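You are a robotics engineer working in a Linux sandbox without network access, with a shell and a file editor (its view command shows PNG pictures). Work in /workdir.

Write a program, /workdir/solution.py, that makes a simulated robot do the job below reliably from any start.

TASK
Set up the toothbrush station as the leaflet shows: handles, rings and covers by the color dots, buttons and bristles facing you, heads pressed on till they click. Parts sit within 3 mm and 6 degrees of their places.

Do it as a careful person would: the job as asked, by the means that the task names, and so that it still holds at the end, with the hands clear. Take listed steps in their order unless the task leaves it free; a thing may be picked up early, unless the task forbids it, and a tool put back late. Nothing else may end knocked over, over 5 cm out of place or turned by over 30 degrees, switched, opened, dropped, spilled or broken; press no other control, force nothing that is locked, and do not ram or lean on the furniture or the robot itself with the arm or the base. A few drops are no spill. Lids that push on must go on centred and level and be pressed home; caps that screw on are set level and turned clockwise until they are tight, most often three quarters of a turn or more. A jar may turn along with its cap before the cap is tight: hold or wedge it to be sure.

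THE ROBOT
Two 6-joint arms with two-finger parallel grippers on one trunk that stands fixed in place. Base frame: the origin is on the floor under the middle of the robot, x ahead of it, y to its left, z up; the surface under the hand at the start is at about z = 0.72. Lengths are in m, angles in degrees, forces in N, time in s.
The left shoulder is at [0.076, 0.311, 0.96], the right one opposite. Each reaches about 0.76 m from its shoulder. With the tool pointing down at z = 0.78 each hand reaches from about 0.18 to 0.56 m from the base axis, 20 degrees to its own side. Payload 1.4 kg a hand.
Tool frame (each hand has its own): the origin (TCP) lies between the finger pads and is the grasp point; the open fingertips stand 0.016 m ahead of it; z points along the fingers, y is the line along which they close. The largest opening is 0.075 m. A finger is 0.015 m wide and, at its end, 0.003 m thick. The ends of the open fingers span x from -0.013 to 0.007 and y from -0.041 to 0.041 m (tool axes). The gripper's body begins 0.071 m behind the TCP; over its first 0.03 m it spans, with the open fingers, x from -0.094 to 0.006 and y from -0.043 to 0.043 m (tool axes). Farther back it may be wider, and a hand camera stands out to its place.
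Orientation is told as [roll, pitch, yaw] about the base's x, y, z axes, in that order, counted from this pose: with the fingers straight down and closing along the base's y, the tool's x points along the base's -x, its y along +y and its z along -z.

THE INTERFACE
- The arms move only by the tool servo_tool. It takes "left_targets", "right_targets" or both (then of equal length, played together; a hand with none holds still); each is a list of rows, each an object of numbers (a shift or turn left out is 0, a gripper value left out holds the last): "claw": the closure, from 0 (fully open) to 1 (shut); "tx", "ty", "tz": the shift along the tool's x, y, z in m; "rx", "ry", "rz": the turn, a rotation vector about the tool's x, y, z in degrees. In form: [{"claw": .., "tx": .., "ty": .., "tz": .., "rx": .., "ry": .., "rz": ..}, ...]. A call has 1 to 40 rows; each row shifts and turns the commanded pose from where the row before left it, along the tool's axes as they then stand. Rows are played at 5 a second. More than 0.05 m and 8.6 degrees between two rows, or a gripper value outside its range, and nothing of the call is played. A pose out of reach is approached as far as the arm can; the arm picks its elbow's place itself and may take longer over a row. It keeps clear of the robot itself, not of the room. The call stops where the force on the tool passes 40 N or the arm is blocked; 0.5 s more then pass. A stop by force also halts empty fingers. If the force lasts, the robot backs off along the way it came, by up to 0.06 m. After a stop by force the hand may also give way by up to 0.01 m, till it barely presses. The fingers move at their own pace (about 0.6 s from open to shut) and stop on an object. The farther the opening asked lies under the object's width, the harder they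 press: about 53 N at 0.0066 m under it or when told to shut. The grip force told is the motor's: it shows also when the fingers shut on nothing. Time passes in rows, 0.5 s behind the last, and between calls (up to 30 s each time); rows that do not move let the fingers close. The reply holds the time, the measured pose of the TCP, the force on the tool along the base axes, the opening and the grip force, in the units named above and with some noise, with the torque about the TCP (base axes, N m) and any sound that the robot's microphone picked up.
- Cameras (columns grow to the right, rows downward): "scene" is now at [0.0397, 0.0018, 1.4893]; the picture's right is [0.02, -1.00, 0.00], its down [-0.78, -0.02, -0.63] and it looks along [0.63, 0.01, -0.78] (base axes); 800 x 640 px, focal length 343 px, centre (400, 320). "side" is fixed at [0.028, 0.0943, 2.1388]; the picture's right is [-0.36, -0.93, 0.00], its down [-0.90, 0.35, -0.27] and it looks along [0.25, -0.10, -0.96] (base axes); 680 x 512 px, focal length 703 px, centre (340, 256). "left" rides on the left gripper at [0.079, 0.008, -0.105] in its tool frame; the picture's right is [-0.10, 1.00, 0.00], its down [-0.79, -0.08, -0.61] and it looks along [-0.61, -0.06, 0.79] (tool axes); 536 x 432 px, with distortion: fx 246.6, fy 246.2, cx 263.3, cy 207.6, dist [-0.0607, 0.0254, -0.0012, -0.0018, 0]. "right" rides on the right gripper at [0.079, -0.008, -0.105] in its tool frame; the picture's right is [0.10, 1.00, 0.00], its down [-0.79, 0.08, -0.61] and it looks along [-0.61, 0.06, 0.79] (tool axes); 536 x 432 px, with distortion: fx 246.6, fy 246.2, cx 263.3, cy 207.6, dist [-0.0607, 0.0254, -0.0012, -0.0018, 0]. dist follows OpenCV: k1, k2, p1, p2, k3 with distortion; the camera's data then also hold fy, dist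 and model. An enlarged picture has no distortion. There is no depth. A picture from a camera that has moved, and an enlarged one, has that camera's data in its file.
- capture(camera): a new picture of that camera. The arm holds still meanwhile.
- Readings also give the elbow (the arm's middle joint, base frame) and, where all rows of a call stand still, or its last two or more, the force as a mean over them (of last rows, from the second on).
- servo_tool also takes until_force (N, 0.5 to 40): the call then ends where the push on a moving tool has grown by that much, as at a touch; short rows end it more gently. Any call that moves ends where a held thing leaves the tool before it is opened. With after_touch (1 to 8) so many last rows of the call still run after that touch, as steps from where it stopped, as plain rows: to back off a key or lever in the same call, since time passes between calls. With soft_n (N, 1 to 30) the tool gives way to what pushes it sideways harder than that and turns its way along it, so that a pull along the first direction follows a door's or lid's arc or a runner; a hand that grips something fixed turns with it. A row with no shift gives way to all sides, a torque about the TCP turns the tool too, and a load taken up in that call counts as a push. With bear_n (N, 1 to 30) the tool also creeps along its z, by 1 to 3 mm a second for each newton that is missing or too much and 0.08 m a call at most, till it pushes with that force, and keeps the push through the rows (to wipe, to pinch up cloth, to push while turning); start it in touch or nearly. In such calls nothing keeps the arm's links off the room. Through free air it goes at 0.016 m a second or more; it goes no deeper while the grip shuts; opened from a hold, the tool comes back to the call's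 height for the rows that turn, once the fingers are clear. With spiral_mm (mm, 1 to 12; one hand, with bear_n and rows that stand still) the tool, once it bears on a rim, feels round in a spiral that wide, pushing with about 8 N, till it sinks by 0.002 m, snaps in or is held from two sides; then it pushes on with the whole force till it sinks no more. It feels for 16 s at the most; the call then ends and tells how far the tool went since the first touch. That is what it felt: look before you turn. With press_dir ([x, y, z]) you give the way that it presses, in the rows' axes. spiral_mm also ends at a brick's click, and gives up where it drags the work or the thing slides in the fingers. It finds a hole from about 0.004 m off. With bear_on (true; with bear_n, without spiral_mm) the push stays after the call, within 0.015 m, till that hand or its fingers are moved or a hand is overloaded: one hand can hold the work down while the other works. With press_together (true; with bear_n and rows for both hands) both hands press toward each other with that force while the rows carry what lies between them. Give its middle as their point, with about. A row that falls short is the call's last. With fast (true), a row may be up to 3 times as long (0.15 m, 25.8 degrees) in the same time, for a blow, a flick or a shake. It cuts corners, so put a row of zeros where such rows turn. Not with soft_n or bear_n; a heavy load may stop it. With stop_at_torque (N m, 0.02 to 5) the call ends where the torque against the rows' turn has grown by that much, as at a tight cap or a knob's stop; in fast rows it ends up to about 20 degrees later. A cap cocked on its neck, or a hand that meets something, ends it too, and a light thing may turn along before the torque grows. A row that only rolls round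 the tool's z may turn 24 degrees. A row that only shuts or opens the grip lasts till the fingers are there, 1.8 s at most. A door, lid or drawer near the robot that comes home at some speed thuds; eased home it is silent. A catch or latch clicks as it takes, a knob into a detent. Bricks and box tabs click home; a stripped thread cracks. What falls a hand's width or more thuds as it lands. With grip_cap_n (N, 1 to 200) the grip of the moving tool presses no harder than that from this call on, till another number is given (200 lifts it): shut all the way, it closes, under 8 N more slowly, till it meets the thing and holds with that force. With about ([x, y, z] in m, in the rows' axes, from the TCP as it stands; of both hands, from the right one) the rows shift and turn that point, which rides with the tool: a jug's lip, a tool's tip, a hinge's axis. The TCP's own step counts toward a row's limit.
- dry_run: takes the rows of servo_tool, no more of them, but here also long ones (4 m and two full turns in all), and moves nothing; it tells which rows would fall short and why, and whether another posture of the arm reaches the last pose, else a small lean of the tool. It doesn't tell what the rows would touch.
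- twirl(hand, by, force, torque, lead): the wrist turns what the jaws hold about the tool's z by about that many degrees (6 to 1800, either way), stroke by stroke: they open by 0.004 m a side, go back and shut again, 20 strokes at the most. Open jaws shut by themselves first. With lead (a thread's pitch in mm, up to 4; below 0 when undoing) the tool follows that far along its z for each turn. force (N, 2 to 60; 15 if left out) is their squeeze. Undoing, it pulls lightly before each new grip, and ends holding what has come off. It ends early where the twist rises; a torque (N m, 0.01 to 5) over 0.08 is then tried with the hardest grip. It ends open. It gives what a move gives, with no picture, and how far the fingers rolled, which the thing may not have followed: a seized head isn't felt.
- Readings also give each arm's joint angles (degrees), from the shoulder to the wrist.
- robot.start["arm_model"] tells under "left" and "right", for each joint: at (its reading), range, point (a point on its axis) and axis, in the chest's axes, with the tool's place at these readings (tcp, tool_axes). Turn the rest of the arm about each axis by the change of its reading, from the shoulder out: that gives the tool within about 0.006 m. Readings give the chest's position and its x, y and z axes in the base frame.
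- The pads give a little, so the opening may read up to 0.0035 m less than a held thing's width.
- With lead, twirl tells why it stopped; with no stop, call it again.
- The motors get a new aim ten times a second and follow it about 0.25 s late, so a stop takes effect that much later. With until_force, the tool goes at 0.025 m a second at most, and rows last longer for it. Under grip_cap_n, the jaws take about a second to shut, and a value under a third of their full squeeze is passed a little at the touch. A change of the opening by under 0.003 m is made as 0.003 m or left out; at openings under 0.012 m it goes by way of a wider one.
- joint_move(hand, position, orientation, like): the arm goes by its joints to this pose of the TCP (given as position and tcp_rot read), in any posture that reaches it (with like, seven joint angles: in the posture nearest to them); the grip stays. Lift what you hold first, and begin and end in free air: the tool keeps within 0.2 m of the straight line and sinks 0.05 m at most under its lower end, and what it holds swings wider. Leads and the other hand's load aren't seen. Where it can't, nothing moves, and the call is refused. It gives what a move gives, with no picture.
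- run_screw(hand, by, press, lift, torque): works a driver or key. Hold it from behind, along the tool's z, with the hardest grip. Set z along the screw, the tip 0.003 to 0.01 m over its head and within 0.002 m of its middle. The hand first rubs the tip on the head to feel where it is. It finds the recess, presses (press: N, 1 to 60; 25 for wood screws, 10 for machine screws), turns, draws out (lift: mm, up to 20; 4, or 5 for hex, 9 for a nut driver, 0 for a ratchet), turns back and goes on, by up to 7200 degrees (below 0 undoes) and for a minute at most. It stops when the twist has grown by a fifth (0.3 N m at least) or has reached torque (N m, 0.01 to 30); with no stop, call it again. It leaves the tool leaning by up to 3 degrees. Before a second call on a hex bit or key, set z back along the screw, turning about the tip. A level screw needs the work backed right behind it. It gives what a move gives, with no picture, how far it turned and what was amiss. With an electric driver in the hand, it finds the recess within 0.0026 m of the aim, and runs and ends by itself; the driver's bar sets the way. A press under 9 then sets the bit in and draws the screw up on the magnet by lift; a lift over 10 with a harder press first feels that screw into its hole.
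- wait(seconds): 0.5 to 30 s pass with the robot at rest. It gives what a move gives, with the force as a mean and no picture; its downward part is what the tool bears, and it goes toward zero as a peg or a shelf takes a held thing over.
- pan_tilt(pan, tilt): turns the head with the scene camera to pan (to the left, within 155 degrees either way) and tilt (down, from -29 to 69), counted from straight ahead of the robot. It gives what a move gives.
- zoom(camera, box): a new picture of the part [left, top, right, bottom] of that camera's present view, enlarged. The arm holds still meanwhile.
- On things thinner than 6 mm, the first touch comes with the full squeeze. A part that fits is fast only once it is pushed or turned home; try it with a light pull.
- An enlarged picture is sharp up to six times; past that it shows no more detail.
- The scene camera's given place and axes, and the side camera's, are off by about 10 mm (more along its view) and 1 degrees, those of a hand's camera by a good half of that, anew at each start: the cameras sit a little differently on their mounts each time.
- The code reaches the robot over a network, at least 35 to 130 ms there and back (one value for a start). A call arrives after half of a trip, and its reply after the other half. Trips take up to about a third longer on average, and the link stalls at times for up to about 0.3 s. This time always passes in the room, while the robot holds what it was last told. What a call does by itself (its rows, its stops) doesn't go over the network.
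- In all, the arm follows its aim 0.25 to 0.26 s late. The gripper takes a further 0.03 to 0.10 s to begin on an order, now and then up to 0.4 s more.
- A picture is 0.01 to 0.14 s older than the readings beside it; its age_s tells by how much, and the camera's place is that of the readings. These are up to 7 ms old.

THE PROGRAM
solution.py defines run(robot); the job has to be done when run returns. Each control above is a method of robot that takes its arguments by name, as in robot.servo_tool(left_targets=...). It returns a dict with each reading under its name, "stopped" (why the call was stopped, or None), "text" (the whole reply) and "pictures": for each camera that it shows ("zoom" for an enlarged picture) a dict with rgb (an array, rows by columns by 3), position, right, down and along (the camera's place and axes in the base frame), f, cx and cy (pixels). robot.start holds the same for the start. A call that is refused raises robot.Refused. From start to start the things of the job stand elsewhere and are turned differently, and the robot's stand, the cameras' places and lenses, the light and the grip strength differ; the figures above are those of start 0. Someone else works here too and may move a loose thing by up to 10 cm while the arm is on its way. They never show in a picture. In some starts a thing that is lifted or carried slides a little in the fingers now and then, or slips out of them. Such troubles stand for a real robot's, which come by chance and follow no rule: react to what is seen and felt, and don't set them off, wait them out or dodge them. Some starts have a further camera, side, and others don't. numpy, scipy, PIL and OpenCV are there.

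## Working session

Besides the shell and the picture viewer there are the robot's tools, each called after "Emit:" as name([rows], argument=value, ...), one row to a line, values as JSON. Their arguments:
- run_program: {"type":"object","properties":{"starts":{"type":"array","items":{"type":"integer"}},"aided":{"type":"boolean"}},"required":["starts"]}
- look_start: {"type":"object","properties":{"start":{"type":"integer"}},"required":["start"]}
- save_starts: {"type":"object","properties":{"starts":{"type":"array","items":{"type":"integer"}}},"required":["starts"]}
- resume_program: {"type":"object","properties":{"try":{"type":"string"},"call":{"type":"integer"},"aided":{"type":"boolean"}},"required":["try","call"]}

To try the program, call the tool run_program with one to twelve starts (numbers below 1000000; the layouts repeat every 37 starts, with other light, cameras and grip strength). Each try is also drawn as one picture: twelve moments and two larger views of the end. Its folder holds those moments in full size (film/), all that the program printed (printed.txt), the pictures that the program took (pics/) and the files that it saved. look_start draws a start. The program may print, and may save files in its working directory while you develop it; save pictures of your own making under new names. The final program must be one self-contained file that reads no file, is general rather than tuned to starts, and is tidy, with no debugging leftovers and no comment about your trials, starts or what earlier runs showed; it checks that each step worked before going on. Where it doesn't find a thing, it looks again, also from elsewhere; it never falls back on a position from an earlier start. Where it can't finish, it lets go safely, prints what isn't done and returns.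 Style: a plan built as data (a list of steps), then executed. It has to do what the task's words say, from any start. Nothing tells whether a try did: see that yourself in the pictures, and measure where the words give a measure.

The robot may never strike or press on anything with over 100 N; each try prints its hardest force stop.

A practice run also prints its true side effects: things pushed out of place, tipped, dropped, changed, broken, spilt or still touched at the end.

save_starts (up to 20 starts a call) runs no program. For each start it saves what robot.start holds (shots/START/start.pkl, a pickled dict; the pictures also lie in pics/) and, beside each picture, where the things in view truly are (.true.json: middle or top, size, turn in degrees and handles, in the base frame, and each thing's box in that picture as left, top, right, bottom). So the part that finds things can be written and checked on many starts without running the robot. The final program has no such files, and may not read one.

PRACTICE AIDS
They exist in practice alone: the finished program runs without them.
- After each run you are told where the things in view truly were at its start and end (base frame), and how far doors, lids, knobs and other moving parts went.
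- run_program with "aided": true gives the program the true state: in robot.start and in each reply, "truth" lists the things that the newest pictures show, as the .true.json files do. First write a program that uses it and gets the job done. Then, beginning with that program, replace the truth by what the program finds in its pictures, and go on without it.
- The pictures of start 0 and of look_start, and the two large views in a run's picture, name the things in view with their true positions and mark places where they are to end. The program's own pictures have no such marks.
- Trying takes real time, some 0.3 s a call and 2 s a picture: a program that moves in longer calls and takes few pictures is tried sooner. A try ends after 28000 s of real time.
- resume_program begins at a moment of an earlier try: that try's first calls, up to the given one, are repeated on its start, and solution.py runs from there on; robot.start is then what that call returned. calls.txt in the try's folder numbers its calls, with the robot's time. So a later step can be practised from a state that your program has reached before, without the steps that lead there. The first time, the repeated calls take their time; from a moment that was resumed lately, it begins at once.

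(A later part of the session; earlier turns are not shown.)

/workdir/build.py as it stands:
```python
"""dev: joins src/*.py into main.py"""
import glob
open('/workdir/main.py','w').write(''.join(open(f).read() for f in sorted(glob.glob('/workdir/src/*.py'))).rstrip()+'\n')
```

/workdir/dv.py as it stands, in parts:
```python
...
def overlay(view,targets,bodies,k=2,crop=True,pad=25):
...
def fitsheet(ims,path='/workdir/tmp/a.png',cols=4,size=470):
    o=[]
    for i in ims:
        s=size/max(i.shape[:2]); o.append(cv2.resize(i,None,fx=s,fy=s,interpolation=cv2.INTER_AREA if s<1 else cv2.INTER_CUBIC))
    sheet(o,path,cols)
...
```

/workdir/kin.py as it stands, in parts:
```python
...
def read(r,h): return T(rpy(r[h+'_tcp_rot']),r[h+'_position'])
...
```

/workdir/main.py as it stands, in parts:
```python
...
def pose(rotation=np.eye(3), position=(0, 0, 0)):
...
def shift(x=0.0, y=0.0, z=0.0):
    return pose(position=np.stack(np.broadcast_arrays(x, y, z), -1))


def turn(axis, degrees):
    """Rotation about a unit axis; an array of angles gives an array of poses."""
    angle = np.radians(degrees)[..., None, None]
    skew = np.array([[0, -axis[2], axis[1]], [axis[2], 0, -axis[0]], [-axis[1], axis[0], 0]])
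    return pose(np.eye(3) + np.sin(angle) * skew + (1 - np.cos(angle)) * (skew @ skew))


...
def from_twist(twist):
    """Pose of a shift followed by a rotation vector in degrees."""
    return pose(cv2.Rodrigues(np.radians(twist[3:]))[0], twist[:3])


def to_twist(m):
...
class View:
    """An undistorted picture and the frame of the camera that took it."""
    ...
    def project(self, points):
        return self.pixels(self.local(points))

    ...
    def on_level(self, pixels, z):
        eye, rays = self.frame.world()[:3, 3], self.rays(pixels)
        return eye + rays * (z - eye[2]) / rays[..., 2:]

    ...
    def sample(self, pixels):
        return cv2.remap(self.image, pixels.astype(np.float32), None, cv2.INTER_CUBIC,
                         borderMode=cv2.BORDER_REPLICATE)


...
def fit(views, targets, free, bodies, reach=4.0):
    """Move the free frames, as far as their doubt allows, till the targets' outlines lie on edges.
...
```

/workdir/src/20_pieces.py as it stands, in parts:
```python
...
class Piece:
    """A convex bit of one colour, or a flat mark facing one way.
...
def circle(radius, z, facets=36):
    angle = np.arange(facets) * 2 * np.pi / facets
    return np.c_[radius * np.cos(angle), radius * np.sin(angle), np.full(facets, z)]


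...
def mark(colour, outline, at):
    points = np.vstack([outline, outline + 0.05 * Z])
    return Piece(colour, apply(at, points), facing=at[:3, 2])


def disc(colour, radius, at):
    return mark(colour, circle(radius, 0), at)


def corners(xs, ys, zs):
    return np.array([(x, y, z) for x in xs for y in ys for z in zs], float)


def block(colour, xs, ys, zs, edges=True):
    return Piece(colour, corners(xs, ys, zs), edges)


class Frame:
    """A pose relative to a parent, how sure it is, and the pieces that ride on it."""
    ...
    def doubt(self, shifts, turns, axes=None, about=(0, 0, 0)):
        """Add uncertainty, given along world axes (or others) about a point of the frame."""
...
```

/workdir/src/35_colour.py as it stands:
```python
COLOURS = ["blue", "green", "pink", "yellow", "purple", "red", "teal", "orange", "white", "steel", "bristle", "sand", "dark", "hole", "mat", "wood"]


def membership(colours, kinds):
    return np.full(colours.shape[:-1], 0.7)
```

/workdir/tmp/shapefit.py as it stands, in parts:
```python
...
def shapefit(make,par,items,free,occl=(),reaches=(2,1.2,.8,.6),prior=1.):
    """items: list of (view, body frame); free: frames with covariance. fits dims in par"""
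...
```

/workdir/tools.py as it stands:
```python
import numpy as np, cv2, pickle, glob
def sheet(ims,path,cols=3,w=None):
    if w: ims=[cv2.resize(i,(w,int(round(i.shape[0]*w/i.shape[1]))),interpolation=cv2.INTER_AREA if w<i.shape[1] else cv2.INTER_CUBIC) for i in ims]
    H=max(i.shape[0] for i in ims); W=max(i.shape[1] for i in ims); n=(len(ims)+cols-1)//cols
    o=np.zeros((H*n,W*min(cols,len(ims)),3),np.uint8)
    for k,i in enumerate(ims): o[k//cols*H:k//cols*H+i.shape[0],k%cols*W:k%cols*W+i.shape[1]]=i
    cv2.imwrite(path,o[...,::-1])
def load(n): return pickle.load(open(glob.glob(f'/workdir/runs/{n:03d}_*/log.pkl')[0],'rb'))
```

View /workdir/tmp/a.png

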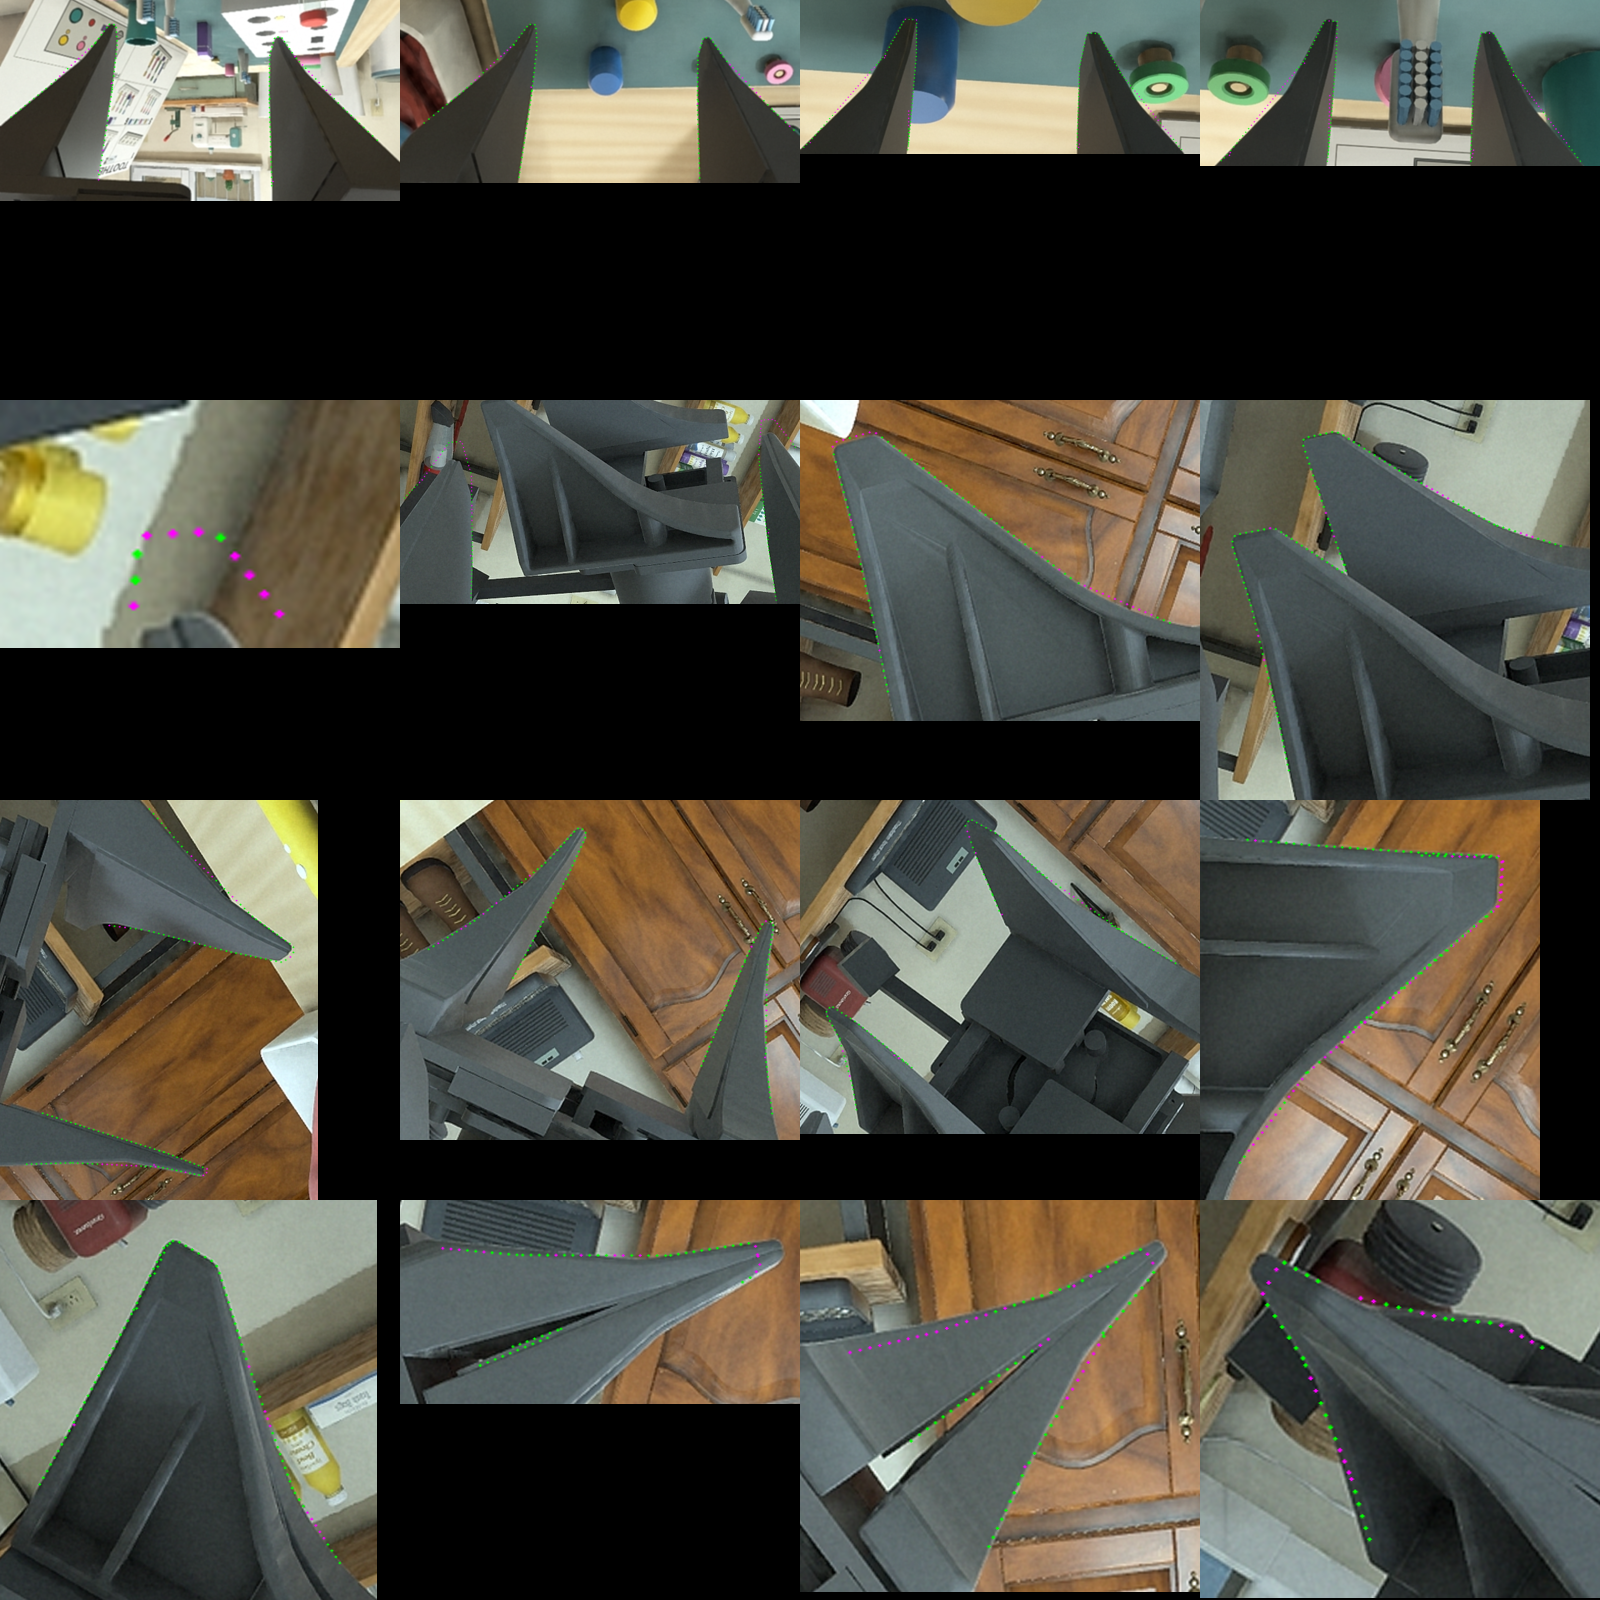

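```bash
cd /workdir && cat > src/30_shapes.py <<'E'
MAT_Z, TABLE_Z = -34.0, -46.0
BRUSH_ROW, DOT_ROW, FRONT_ROW = 30.0, 7.0, -36.0
BRUSH_PLACES = (93.0, 31.0, -31.0, -93.0)
FRONT_PLACES = {"tube": 95.0, "floss": 30.0, "timer": -34.0, "cup": -93.0}
FACING_ROBOT = turn(Y, -90)


def station_pieces():
    pieces = [block("white", (-65, 65), (-130, 130), (-0.1, 0)),
              block("hole", (-64, 64), (-129, 129), (MAT_Z, -1), edges=False)]
    for y in BRUSH_PLACES:
        pieces += [disc("hole", 13.5, shift(BRUSH_ROW, y)), disc("dot", 6, shift(DOT_ROW, y))]
    for kind, radius in (("tube", 14.5), ("timer", 10.5), ("cup", 17.5)):
        pieces.append(disc("hole", radius, shift(FRONT_ROW, FRONT_PLACES[kind])))
    slot = corners((-8.75, 8.75), (-20.75, 20.75), (0,))
    return pieces + [mark("hole", slot, shift(FRONT_ROW, FRONT_PLACES["floss"]))]


E
sed -i 's/"hole", "mat"/"hole", "dot", "mat"/' src/35_colour.py && python build.py && cat > tmp/scen.py <<'E'
import sys; sys.path.insert(0,'/workdir')
from dv import *
ims=[]; side=[]
for s in range(12):
    S=pickle.load(open(f'/workdir/shots/{s}/start.pkl','rb'))
    import json
    T=json.load(open(f'/workdir/shots/{s}/pics/000_side.true.json'))['things']+json.load(open(f'/workdir/shots/{s}/pics/000_scene.true.json'))['things']
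    O={0:(.4,-.02),1:(.3,-.02),2:(.35,-.02),3:(.35,-.02),4:(.4,-.02),5:(.35,.03),6:(.4,.03),7:(.35,-.07),8:(.4,-.02),9:(.4,.03),10:(.3,-.07),11:(.35,-.07)}[s]
    O=np.array([O[0]+.0045,O[1]+.0005,.766])*1e3
    for cam,out in(('scene',ims),('side',side)):
        p=S['pictures'][cam]; M=pose(np.c_[p['right'],p['down'],p['along']],np.array(p['position'])*1e3-O); M=from_twist(to_twist(M))
        v=View(p['rgb'].astype(np.float32),p['f'],(p['cx']-.5,p['cy']-.5),Frame(M)); v.frame.doubt(10,1)
        st=Frame(pieces=station_pieces()); mat=Frame(pieces=[block('mat',(-100,200),(-400,400),(-34.1,-34))])
        r=fit([v],[st,mat],[v.frame],[st,mat],25); print(s,cam,[np.round(a[0],2) for a in r.values()],end='; ')
        gx,gy=np.meshgrid(np.arange(700,-300,-4.),np.arange(800,-800,-4.),indexing='ij')
        im=v.sample(v.project(np.stack([gx,gy,0*gx-46],-1))).clip(0,255).astype(np.uint8)
        for x in range(-200,700,100): cv2.line(im,(0,(700-x)//4),(4,(700-x)//4),(255,0,0))
        for y in range(-700,800,100): cv2.line(im,((800-y)//4,0),((800-y)//4,4),(255,0,0))
        out.append(im)
sheet(ims,'/workdir/tmp/a.png',4); sheet(side,'/workdir/tmp/b.png',4)
E
python tmp/scen.py
```

```text
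0 scene [np.float64(0.99), np.float64(0.99)]; 0 side [np.float64(0.97), np.float64(0.98)]; 1 scene [np.float64(0.94), np.float64(0.87)]; 1 side [np.float64(1.0), np.float64(0.84)]; 2 scene [np.float64(1.0), np.float64(0.84)]; 2 side [np.float64(0.84), np.float64(0.89)]; 3 scene [np.float64(1.0), np.float64(0.98)]; 3 side [np.float64(1.0), np.float64(0.97)]; 4 scene [np.float64(1.0), np.float64(1.0)]; 4 side [np.float64(0.99), np.float64(1.0)]; 5 scene [np.float64(1.0), np.float64(0.9)]; 5 side [np.float64(0.92), np.float64(0.8)]; 6 scene [np.float64(0.25), np.float64(0.39)]; 6 side [np.float64(1.0), np.float64(0.95)]; 7 scene [np.float64(0.9), np.float64(0.76)]; 7 side [np.float64(0.89), np.float64(0.79)]; 8 scene [np.float64(1.0), np.float64(0.97)]; 8 side [np.float64(0.98), np.float64(0.98)]; 9 scene [np.float64(0.96), np.float64(0.91)]; 9 side [np.float64(0.84), np.float64(0.91)]; 10 scene [np.float64(1.0), np.float64(0.81)]; 10 side [np.float64(0.96), np.float64(0.53)]; 11 scene [np.float64(0.97), np.float64(1.0)]; 11 side [np.float64(0.91), np.float64(0.99)]; 
```

View /workdir/tmp/a.png

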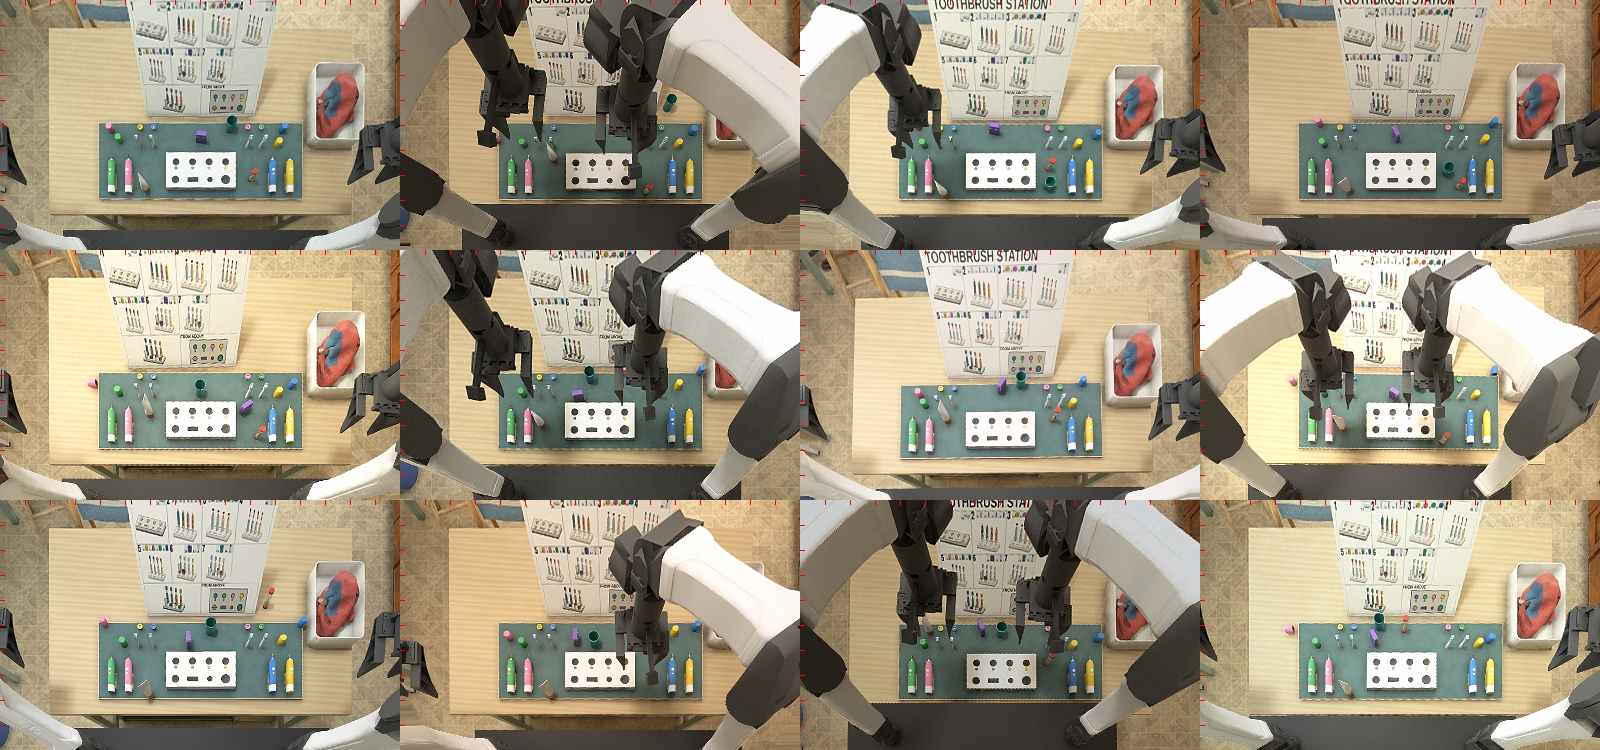

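```bash
cd /workdir && cat > tmp/scen2.py <<'E'
import sys; sys.path.insert(0,'/workdir')
from dv import *
from scipy.optimize import least_squares
OO={0:(.4,-.02),1:(.3,-.02),2:(.35,-.02),3:(.35,-.02),4:(.4,-.02),5:(.35,.03),6:(.4,.03),7:(.35,-.07),8:(.4,-.02),9:(.4,.03),10:(.3,-.07),11:(.35,-.07)}
def views(s):
    S=pickle.load(open(f'/workdir/shots/{s}/start.pkl','rb')); O=OO[s]; O=np.array([O[0]+.0045,O[1]+.0005,.766])*1e3; o=[]
    for cam in('scene','side'):
        p=S['pictures'][cam]; M=pose(np.c_[p['right'],p['down'],p['along']],np.array(p['position'])*1e3-O); M=from_twist(to_twist(M))
        v=View(p['rgb'].astype(np.float32),p['f'],(p['cx']-.5,p['cy']-.5),Frame(M)); v.frame.doubt(10,1)
        st=Frame(pieces=station_pieces()); mat=Frame(pieces=[block('mat',(-100,200),(-400,400),(-34.1,-34))])
        fit([v],[st,mat],[v.frame],[st,mat],40); o.append(v)
    return o
if __name__=='__main__':
    ims=[]
    for s in range(12):
        v=views(s)[1]
        gx,gy=np.meshgrid(np.arange(600,150,-2.),np.arange(400,-400,-2.),indexing='ij')
        im=v.sample(v.project(np.stack([gx,gy,0*gx-46],-1))).clip(0,255).astype(np.uint8)
        for x in range(200,600,50): cv2.line(im,(0,(600-x)//2),(8,(600-x)//2),(255,0,0))
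        for y in range(-400,400,100): cv2.line(im,((400-y)//2,215),((400-y)//2,225),(255,0,0))
        ims.append(im)
    sheet(ims,'/workdir/tmp/a.png',4)
    L=load(4); L5=load(5); L8=load(8)
    sheet([L8[i]['pic']['rgb'] for i in (9,30,19)]+[L8[3]['pic']['rgb']],'/workdir/tmp/b.png',2,640)
E
python tmp/scen2.py
```

```text
(no output)
```

View /workdir/tmp/a.png

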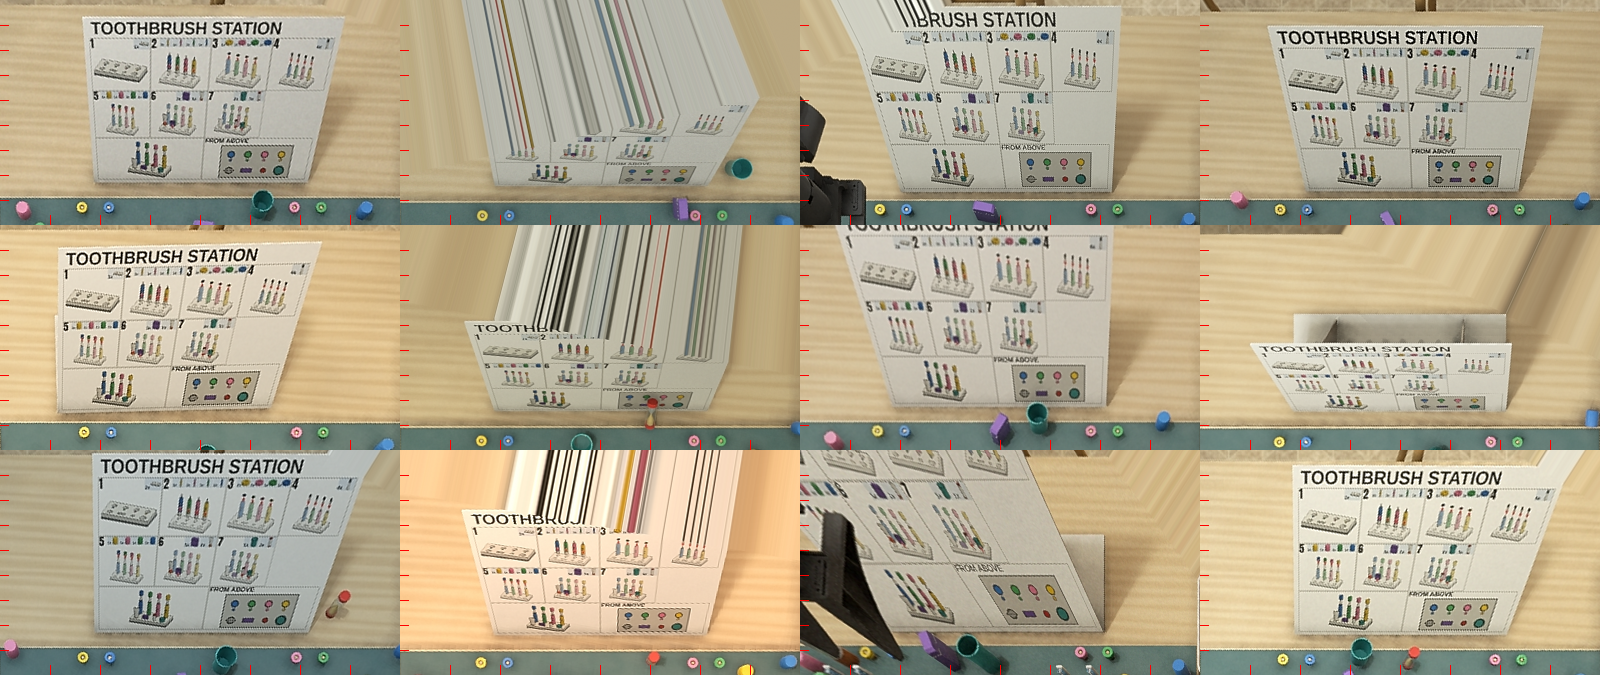

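View /workdir/tmp/b.png

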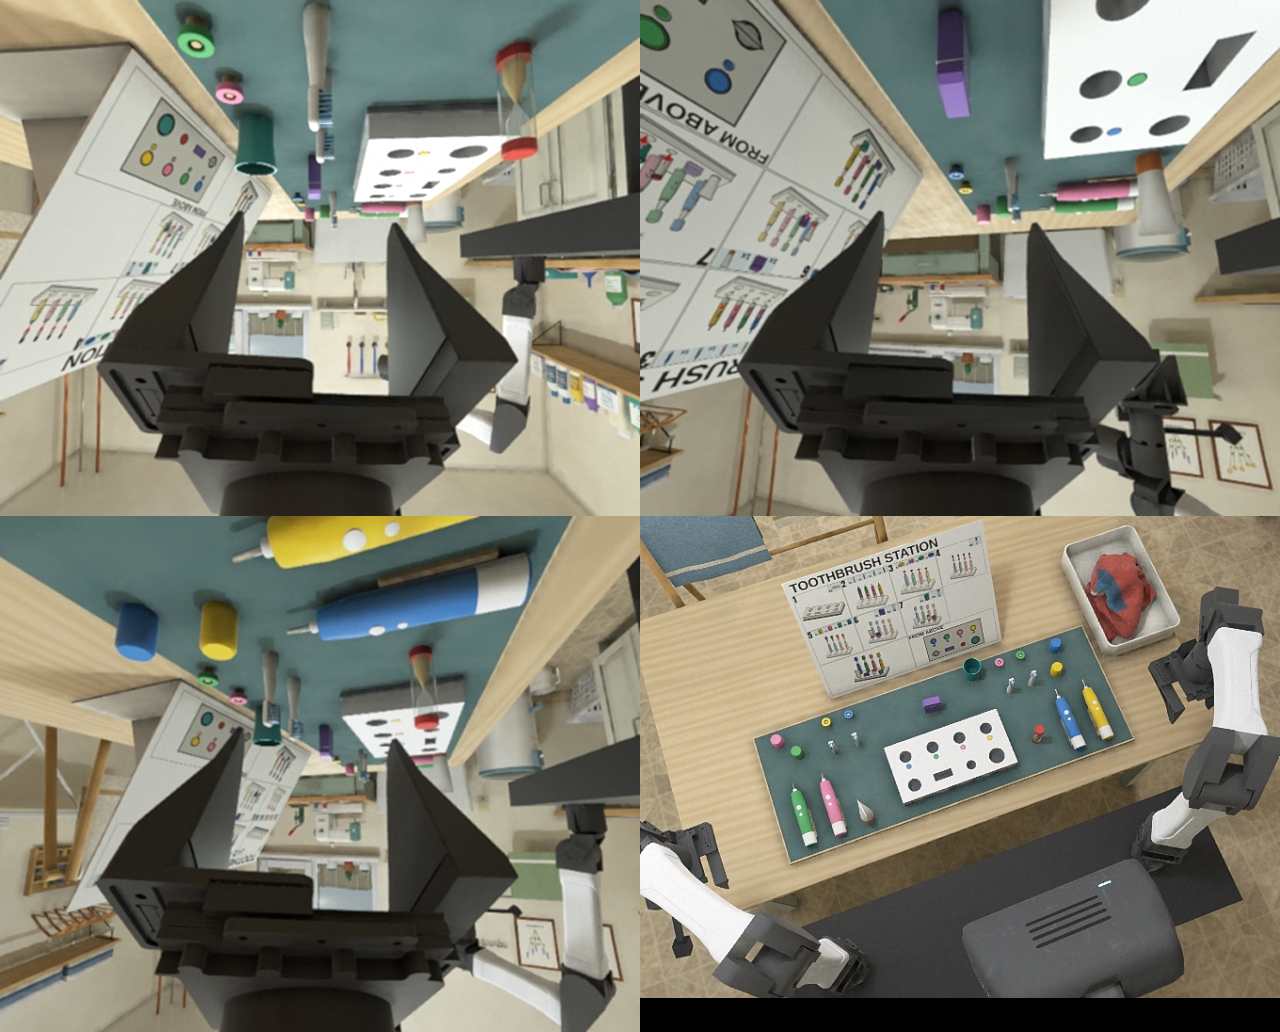

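```bash
cd /workdir/tmp && cat > fit4.py <<'E'
from shapefit import *
from scen2 import views,OO
import cal0
ims=[]
V={s:views(s) for s in(0,3,11)}
def leaf(p,b): return [Piece('white',corners((0,.5),(-p['w'],p['w']),(p['z0'],p['l']))@turn(Y,p['lean'])[:3,:3].T)]
from scipy.optimize import least_squares
def tri(vs,uv):
    return least_squares(lambda x:np.concatenate([v.project(x)-u for v,u in zip(vs,uv)]),[300.,0,0]).x
k=680/640
print('leaf TL',tri(V[0],[(335,221),((782-640)*k,(584-516)*k)]),'TR',tri(V[0],[(501,225),((982-640)*k,(521-516)*k)]))
print('basket',tri(V[0],[(565,352),((1101-640)*k,(647-516)*k)]),tri(V[0],[(553,285),((1063-640)*k,(543-516)*k)]))
print('platform',tri(V[0],[(662,515),((1205-640)*k,(821-516)*k)]), V[0][0].on_level((147,498),134),V[0][0].on_level((662,515),134))
items=[];free=[];par=dict(w=211,z0=3,l=297,lean=24)
for s in V:
    b=Frame(shift(232,0,-46)); b.doubt((10,10,.1),(.01,.01,1)); b.pieces=leaf(par,b); free.append(b); items+=[(v,b) for v in V[s]]
shapefit(leaf,par,items,free,reaches=(25,15,8,5,3),prior=10); print([to_twist(f.local) for f in free])
ims+=[overlay(v,[b],[b]) for v,b in items[:4]]
def basket(p,b): 
    r=p['r']; return [Piece('white',np.vstack([circle(r,z,16)+(x,y,0) for x in(p['x0']+r,p['x1']-r) for y in(p['y0']+r,p['y1']-r) for z in(-46,p['z'])]))]
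par=dict(x0=105,x1=385,y0=-595,y1=-425,z=25,r=22); b=Frame(); b.pieces=basket(par,b); items=[(v,b) for s in V for v in V[s]]
shapefit(basket,par,items,[],reaches=(20,12,8,5,3),prior=15); ims+=[overlay(v,[b],[b]) for v,b in items[:4]]
L5=load(5)
ims+=[L5[i]['pic']['rgb'] for i in (51,53,55)]
fitsheet(ims,cols=4,size=400)
E
python fit4.py
```

```text
leaf TL [383.23 210.21 223.23] TR [ 379.72 -214.39  222.6 ]
basket [ 114.49 -389.14   31.96] [ 417.34 -444.18  -23.53]
platform [-277.3  -408.02   93.65] [-254.23  433.24  134.  ] [-256.01 -386.69  134.  ]
w=208.63(0.25) z0=16.26(0.97) l=298.23(0.57) lean=27.59(0.20) bias -0.03 res [1.32 0.46 1.27 0.81 0.81 0.49]
[array([222.3 ,  -1.63, -46.01,  -0.  ,  -0.  ,   0.02]), array([218.12,  -2.25, -46.  ,   0.  ,  -0.  ,  -0.38]), array([218.83,   2.03, -45.99,   0.  ,   0.  ,  -0.14])]
x0=103.85(0.31) x1=389.37(0.72) y0=-603.19(0.68) y1=-420.81(0.29) z=16.09(0.88) r=30.56(1.43) bias 0.04 res [1.41 0.73 1.17 0.53 1.59 1.31]
```

View /workdir/tmp/a.png

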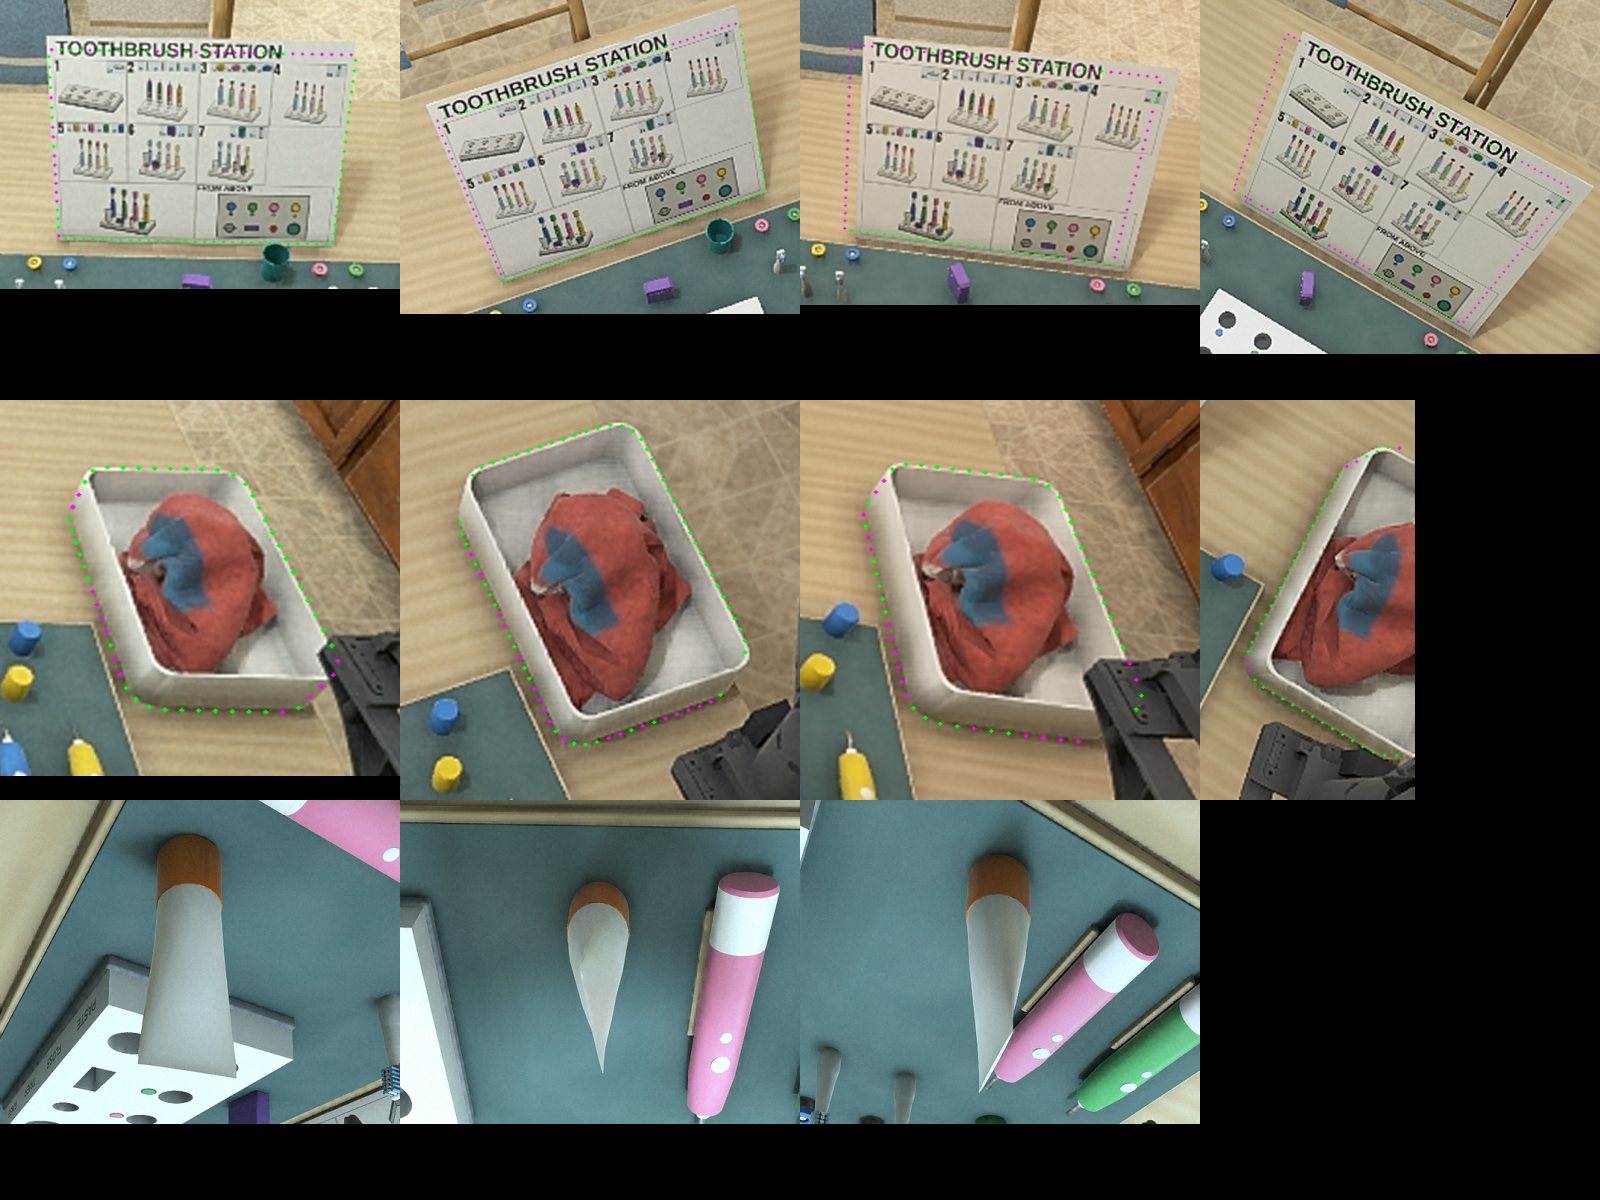

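```bash
cd /workdir && cat runs/006_start3/solution.py; head -c 2500 runs/006_start3/printed.txt; ls runs/006_start3; echo; cat runs/007_start0/solution.py | head -40; head -c 1500 runs/007_start0/printed.txt
```

```text
import sys; sys.path.insert(0,'/workdir')
from dev import *
def run(robot):
    t0=time.time(); g=Rig(robot); rng=np.random.default_rng(1); rec=[]
    tr={t['name']:np.array(t['centre']) for t in robot.start['truth']}
    o=tr['blue toothbrush handle']+[0,.275,.012]
    g.jgo('right',T(ori(0,0,0),[.27,-.45,1.0]))
    h='left'
    M=T(ori(-30,20,0),o+[-.0,.03,.14]); g.jgo(h,M); q0=ik(h,M)
    def step(qs,tag,pic=False):
        r=g.send(h,[fk(h,q) for q in qs]); rec.append((tag,np.array(qs),{k:v for k,v in r.items() if k.startswith((h,'time'))}))
        if pic: g.zoom_at(h,o,.36,tag)
    tri=lambda k:(2-abs((k*.25)%8-4))*1.1
    for k in range(44): step([q0+[tri(k+5*j) for j in range(6)]],'tri',True)
    for k in range(6): step([q0+[tri(43+5*j) for j in range(6)]],'creep')
    q=q0.copy()
    for k in range(50):
        q=q0+(q-q0)*.7+rng.normal(0,1.2,6); step([q]*int(rng.choice([1,1,3])),'rand')
    for k in range(12):
        q=q0+rng.normal(0,1.5,6); A=np.array([.9,1.4,1.7,1.7,1.7,1.4])
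        step([q+A*(-1)**i*(1-i/14) for i in range(10)]+[q],'dith1')
    for k in range(12):
        q=q0+rng.normal(0,1.5,6)
        step([q+A*(-1)**(i//2)*(1-(i//2)/10) for i in range(14)]+[q],'dith2')
    g.sync(h); 
    for k in range(3): step([ik(h,g.C[h])],'aftersync')
    pickle.dump(rec,open('rec.pkl','wb')); g.save(); print('real',t0,time.time()-t0)
sync 0.8000000000000114 [0.1 0.1 0. ]
real 1798776116.7723389 207.3301773071289
calls.txt
film
film.png
log.pkl
pics
printed.txt
rec.pkl
solution.py

import sys; sys.path.insert(0,'/workdir')
from cal0 import *
def run(robot):
    g=Rig0(robot)
    P={t['name'].split()[0]+'_'+t['name'].split()[-1]:np.array(t['centre']) for t in robot.start['truth']}
    P['h1']=np.array([.511,-.201,.772]);P['h2']=np.array([.511,-.253,.772]); P['st']=np.array([.34,-.145,.75])
    home=dict(g.C)
    def hop(h,M,z=.93):
        U=g.C[h].copy(); U[2,3]=max(U[2,3],z); V=M.copy(); V[2,3]=max(z,V[2,3])
        if margin(ik(h,U))>0: g.go(h,U)
        if margin(ik(h,V))>2: g.tjgo(h,V)
        g.tjgo(h,M,still=2)
    def look(h,X,d,el,az,names,up=26):
        M=g.look(h,X,d,el,az,up); print(M[:3,3].round(3),margin(ik(h,M))); hop(h,M); g.cap(h,'wide')
        for n,s in names: g.zoom_at(h,P[n],s,n)
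    h='right'
    look(h,[.54,-.22,.76],.23,25,0,[('h1',.12),('green_ring',.06),('yellow_cover',.07),('teal_cup',.1)])
    look(h,[.511,-.23,.77],.2,28,85,[('h2',.12),('green_ring',.06),('teal_cup',.1),('purple_case',.1)])
    look(h,[.54,-.22,.76],.2,68,0,[('h1',.1),('pink_ring',.06),('teal_cup',.1),('yellow_cover',.07)])
    look(h,[.45,-.3,.745],.22,35,70,[('yellow_handle',.2),('blue_handle',.2)])
    P['tip']=np.array([.46,-.36,.745]); g.zoom_at(h,P['tip'],.06,'tip'); g.zoom_at(h,[.33,-.36,.745],.06,'foot')
    look(h,[.45,-.33,.745],.2,80,0,[('yellow_handle',.22),('tip',.06)])
    look(h,[.55,-.07,.76],.22,28,20,[('teal_cup',.1),('purple_case',.1)],30)
    look(h,[.53,-.02,.76],.22,40,75,[('purple_case',.1)],30)
    look(h,[.383,-.213,.77],.22,28,30,[('red_timer',.12),('st',.1)])
    hop(h,T(ori(0,20,0),[.42,-.25,.93]))
    SHOW=np.array([.36,-.03,.97])
    def show(name,X,opening,cap,below,pitch=20,head=0):
        M=T(ori(head,pitch,0),X); g.claw(h,1-opening/.075)
        U=M.copy(); U[2,3]+=.06; hop(h,U); U[2,3]-=.035; g.tgo(h,U); g.settle(h,U); g.zoom_at(h,X,.1,name+'_pre'); g.tgo(h,M,step=.006); g.settle(h,M)
        g.zoom_at(h,X,.1,name+'_at'); r=g.claw(h,1,grip_cap_n=cap); print(name,r['right_grip_width'],r['right_finger_force']); back=g.C[h].copy()
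        g.go(h,T(None,[0,0,.1])@back,step=.01); g.zoom_at(h,g.tool(h)[:3,3],.1,name+'_held'); up=g.C[h].copy()
        hop(h,T(ori(75,pitch+70,0),SHOW)); c=tf(g.tool(h)@inv(M),np.array(X)-[0,0,below])
        for el,az in ((-5,-105),(25,-80)):
            hop('left',g.look('left',c,.22,el,az,20),.9); g.zoom_at('left',c,.05,name+'_under'); g.zoom_at('left',c,.14,name+'_under')
        hop('left',T(ori(-60,30,0),[.3,.25,.97]))
        g.jgo(h,up); g.go(h,T(None,[0,0,.02])@back); g.go(h,back,step=.005); g.settle(h,M); g.claw(h,1-opening/.075); g.go(h,T(None,[0,0,.1])@back,step=.01)
    show('ring',P['pink_ring']+[0,0,.009],.036,15,.012,35)
    show('cover',P['yellow_cover']+[0,0,.011],.042,15,.026)
    show('head',[.511,-.201,.762],.032,30,.03)
[ 0.471 -0.218  0.856] 38.81128532404878
[ 0.506 -0.267  0.856] 23.950926557937336
[ 0.567 -0.218  0.85 ] 13.514780409911495
[ 0.434 -0.34   0.846] 34.85440228803182
[ 0.495 -0.328  0.827] 18.855558482583845
[ 0.498 -0.087  0.865] 55.12683528686736
[ 0.52  -0.05   0.874] 53.80425821412477
[ 0.335 -0.239  0.865] 15.567114713209605
settled 3 [ 0.2 -0.5  0.3]
settled 2 [-0.7 -0.7 -0.7]
ring 0.0186 14.0
SHORT row 21 (row 21: joint 4 at its end (1 is at the shoulder); short by 0.021 m and 4.0 degrees)
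sync 0.8000000000000114 [ 0.4 -0.5 -0.3]
Traceback (most recent call last):
  File "solution.py", line 38, in run
    show('ring',P['pink_ring']+[0,0,.009],.036,15,.012,35)
    ~~~~^^^^^^^^^^^^^^^^^^^^^^^^^^^^^^^^^^^^^^^^^^^^^^^^^^
  File "solution.py", line 35, in show
    hop('left',g.look('left',c,.22,el,az,20),.9); g.zoom_at('left',c,.05,name+'_under'); g.zoom_at('left',c,.14,name+'_under')
    ~~~^^^^^^^^^^^^^^^^^^^^^^^^^^^^^^^^^^^^^^^^^
  File "solution.py", line 12, in hop
    g.tjgo(h,M,still=2)
    ~~~~~~^^^^^^^^^^^^^
  File "/workdir/cal0.py", line 29, in tjgo
    def tjgo(s,h,M,**kw): return s.jgo(h,cmd_tool(h,M),**kw)
                                         ~~~~~~~~^^^^^
  File "/workdir/cal0.py", line 9, in cmd_tool
    return fk(h,ik(h,W@M)-o)
            
```

```bash
cd /workdir && cat > tmp/a.py <<'E'
import sys; sys.path.insert(0,'/workdir')
from dv import *; import kin
def plot(series,W=520,H=260):
    im=np.full((H,W,3),255,np.uint8); allx=np.concatenate([s[0] for s in series]); ally=np.concatenate([s[1] for s in series])
    x0,x1,y0,y1=allx.min(),allx.max(),ally.min(),ally.max()
    f=lambda x,y:(int((x-x0)/(x1-x0+1e-9)*(W-50)+40),int((y1-y)/(y1-y0+1e-9)*(H-30)+10))
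    for t in np.arange(np.ceil(y0),y1): cv2.line(im,f(x0,t),f(x1,t),(220,220,220)); cv2.putText(im,'%.0f'%t,(2,f(x0,t)[1]),0,.4,(0,0,0))
    for t in np.arange(np.ceil(x0),x1,max(1,round((x1-x0)/10))): cv2.line(im,f(t,y0),f(t,y1),(220,220,220)); cv2.putText(im,'%.0f'%t,(f(t,y0)[0],H-3),0,.4,(0,0,0))
    for x,y,c,ln in series:
        P=[f(a,b) for a,b in zip(x,y)]
        for i,p in enumerate(P):
            cv2.circle(im,p,2,c,-1)
            if ln and i: cv2.line(im,P[i-1],p,c,1)
    return im
if __name__=='__main__':
  ims=[]
  for s in(0,3):
    R=pickle.load(open(f'runs/006_start{s}/rec.pkl','rb'))
    C=np.array([r[1][-1] for r in R]); Q=np.array([kin.ik('left',kin.read(r[2],'left')) for r in R]); tag=np.array([r[0] for r in R]); m0=C.mean(0)
    k=(tag=='tri')|(tag=='creep'); r=np.flatnonzero(tag=='rand')
    for j in range(6): ims.append(plot([(np.arange(k.sum()),C[k,j]-m0[j],(200,0,0),1),(np.arange(k.sum()),Q[k,j]-m0[j],(0,0,200),1)],300,240))
    for j in range(6): ims.append(plot([(C[r,j]-Q[r-1,j],Q[r,j]-Q[r-1,j],(0,120,0),0)],300,240))
    for t in('dith1','dith2'): print(t,(C-Q)[tag==t].mean(0),(C-Q)[tag==t].std(0))
  sheet(ims,'tmp/a.png',6)
E
python tmp/a.py; cp tmp/a.py tmp/plot.py
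```

```text
dith1 [ 0.03 -0.47  0.37 -0.3  -0.01  0.05] [0.06 0.53 0.14 0.14 0.22 0.13]
dith2 [ 0.   -0.64  0.31 -0.3   0.05  0.  ] [0.07 0.28 0.13 0.09 0.07 0.07]
dith1 [ 0.05 -0.2  -0.06 -0.13 -0.1  -0.02] [0.07 0.39 0.3  0.23 0.11 0.09]
dith2 [ 0.14 -0.15 -0.26 -0.14 -0.07  0.13] [0.07 0.2  0.17 0.2  0.06 0.11]
```

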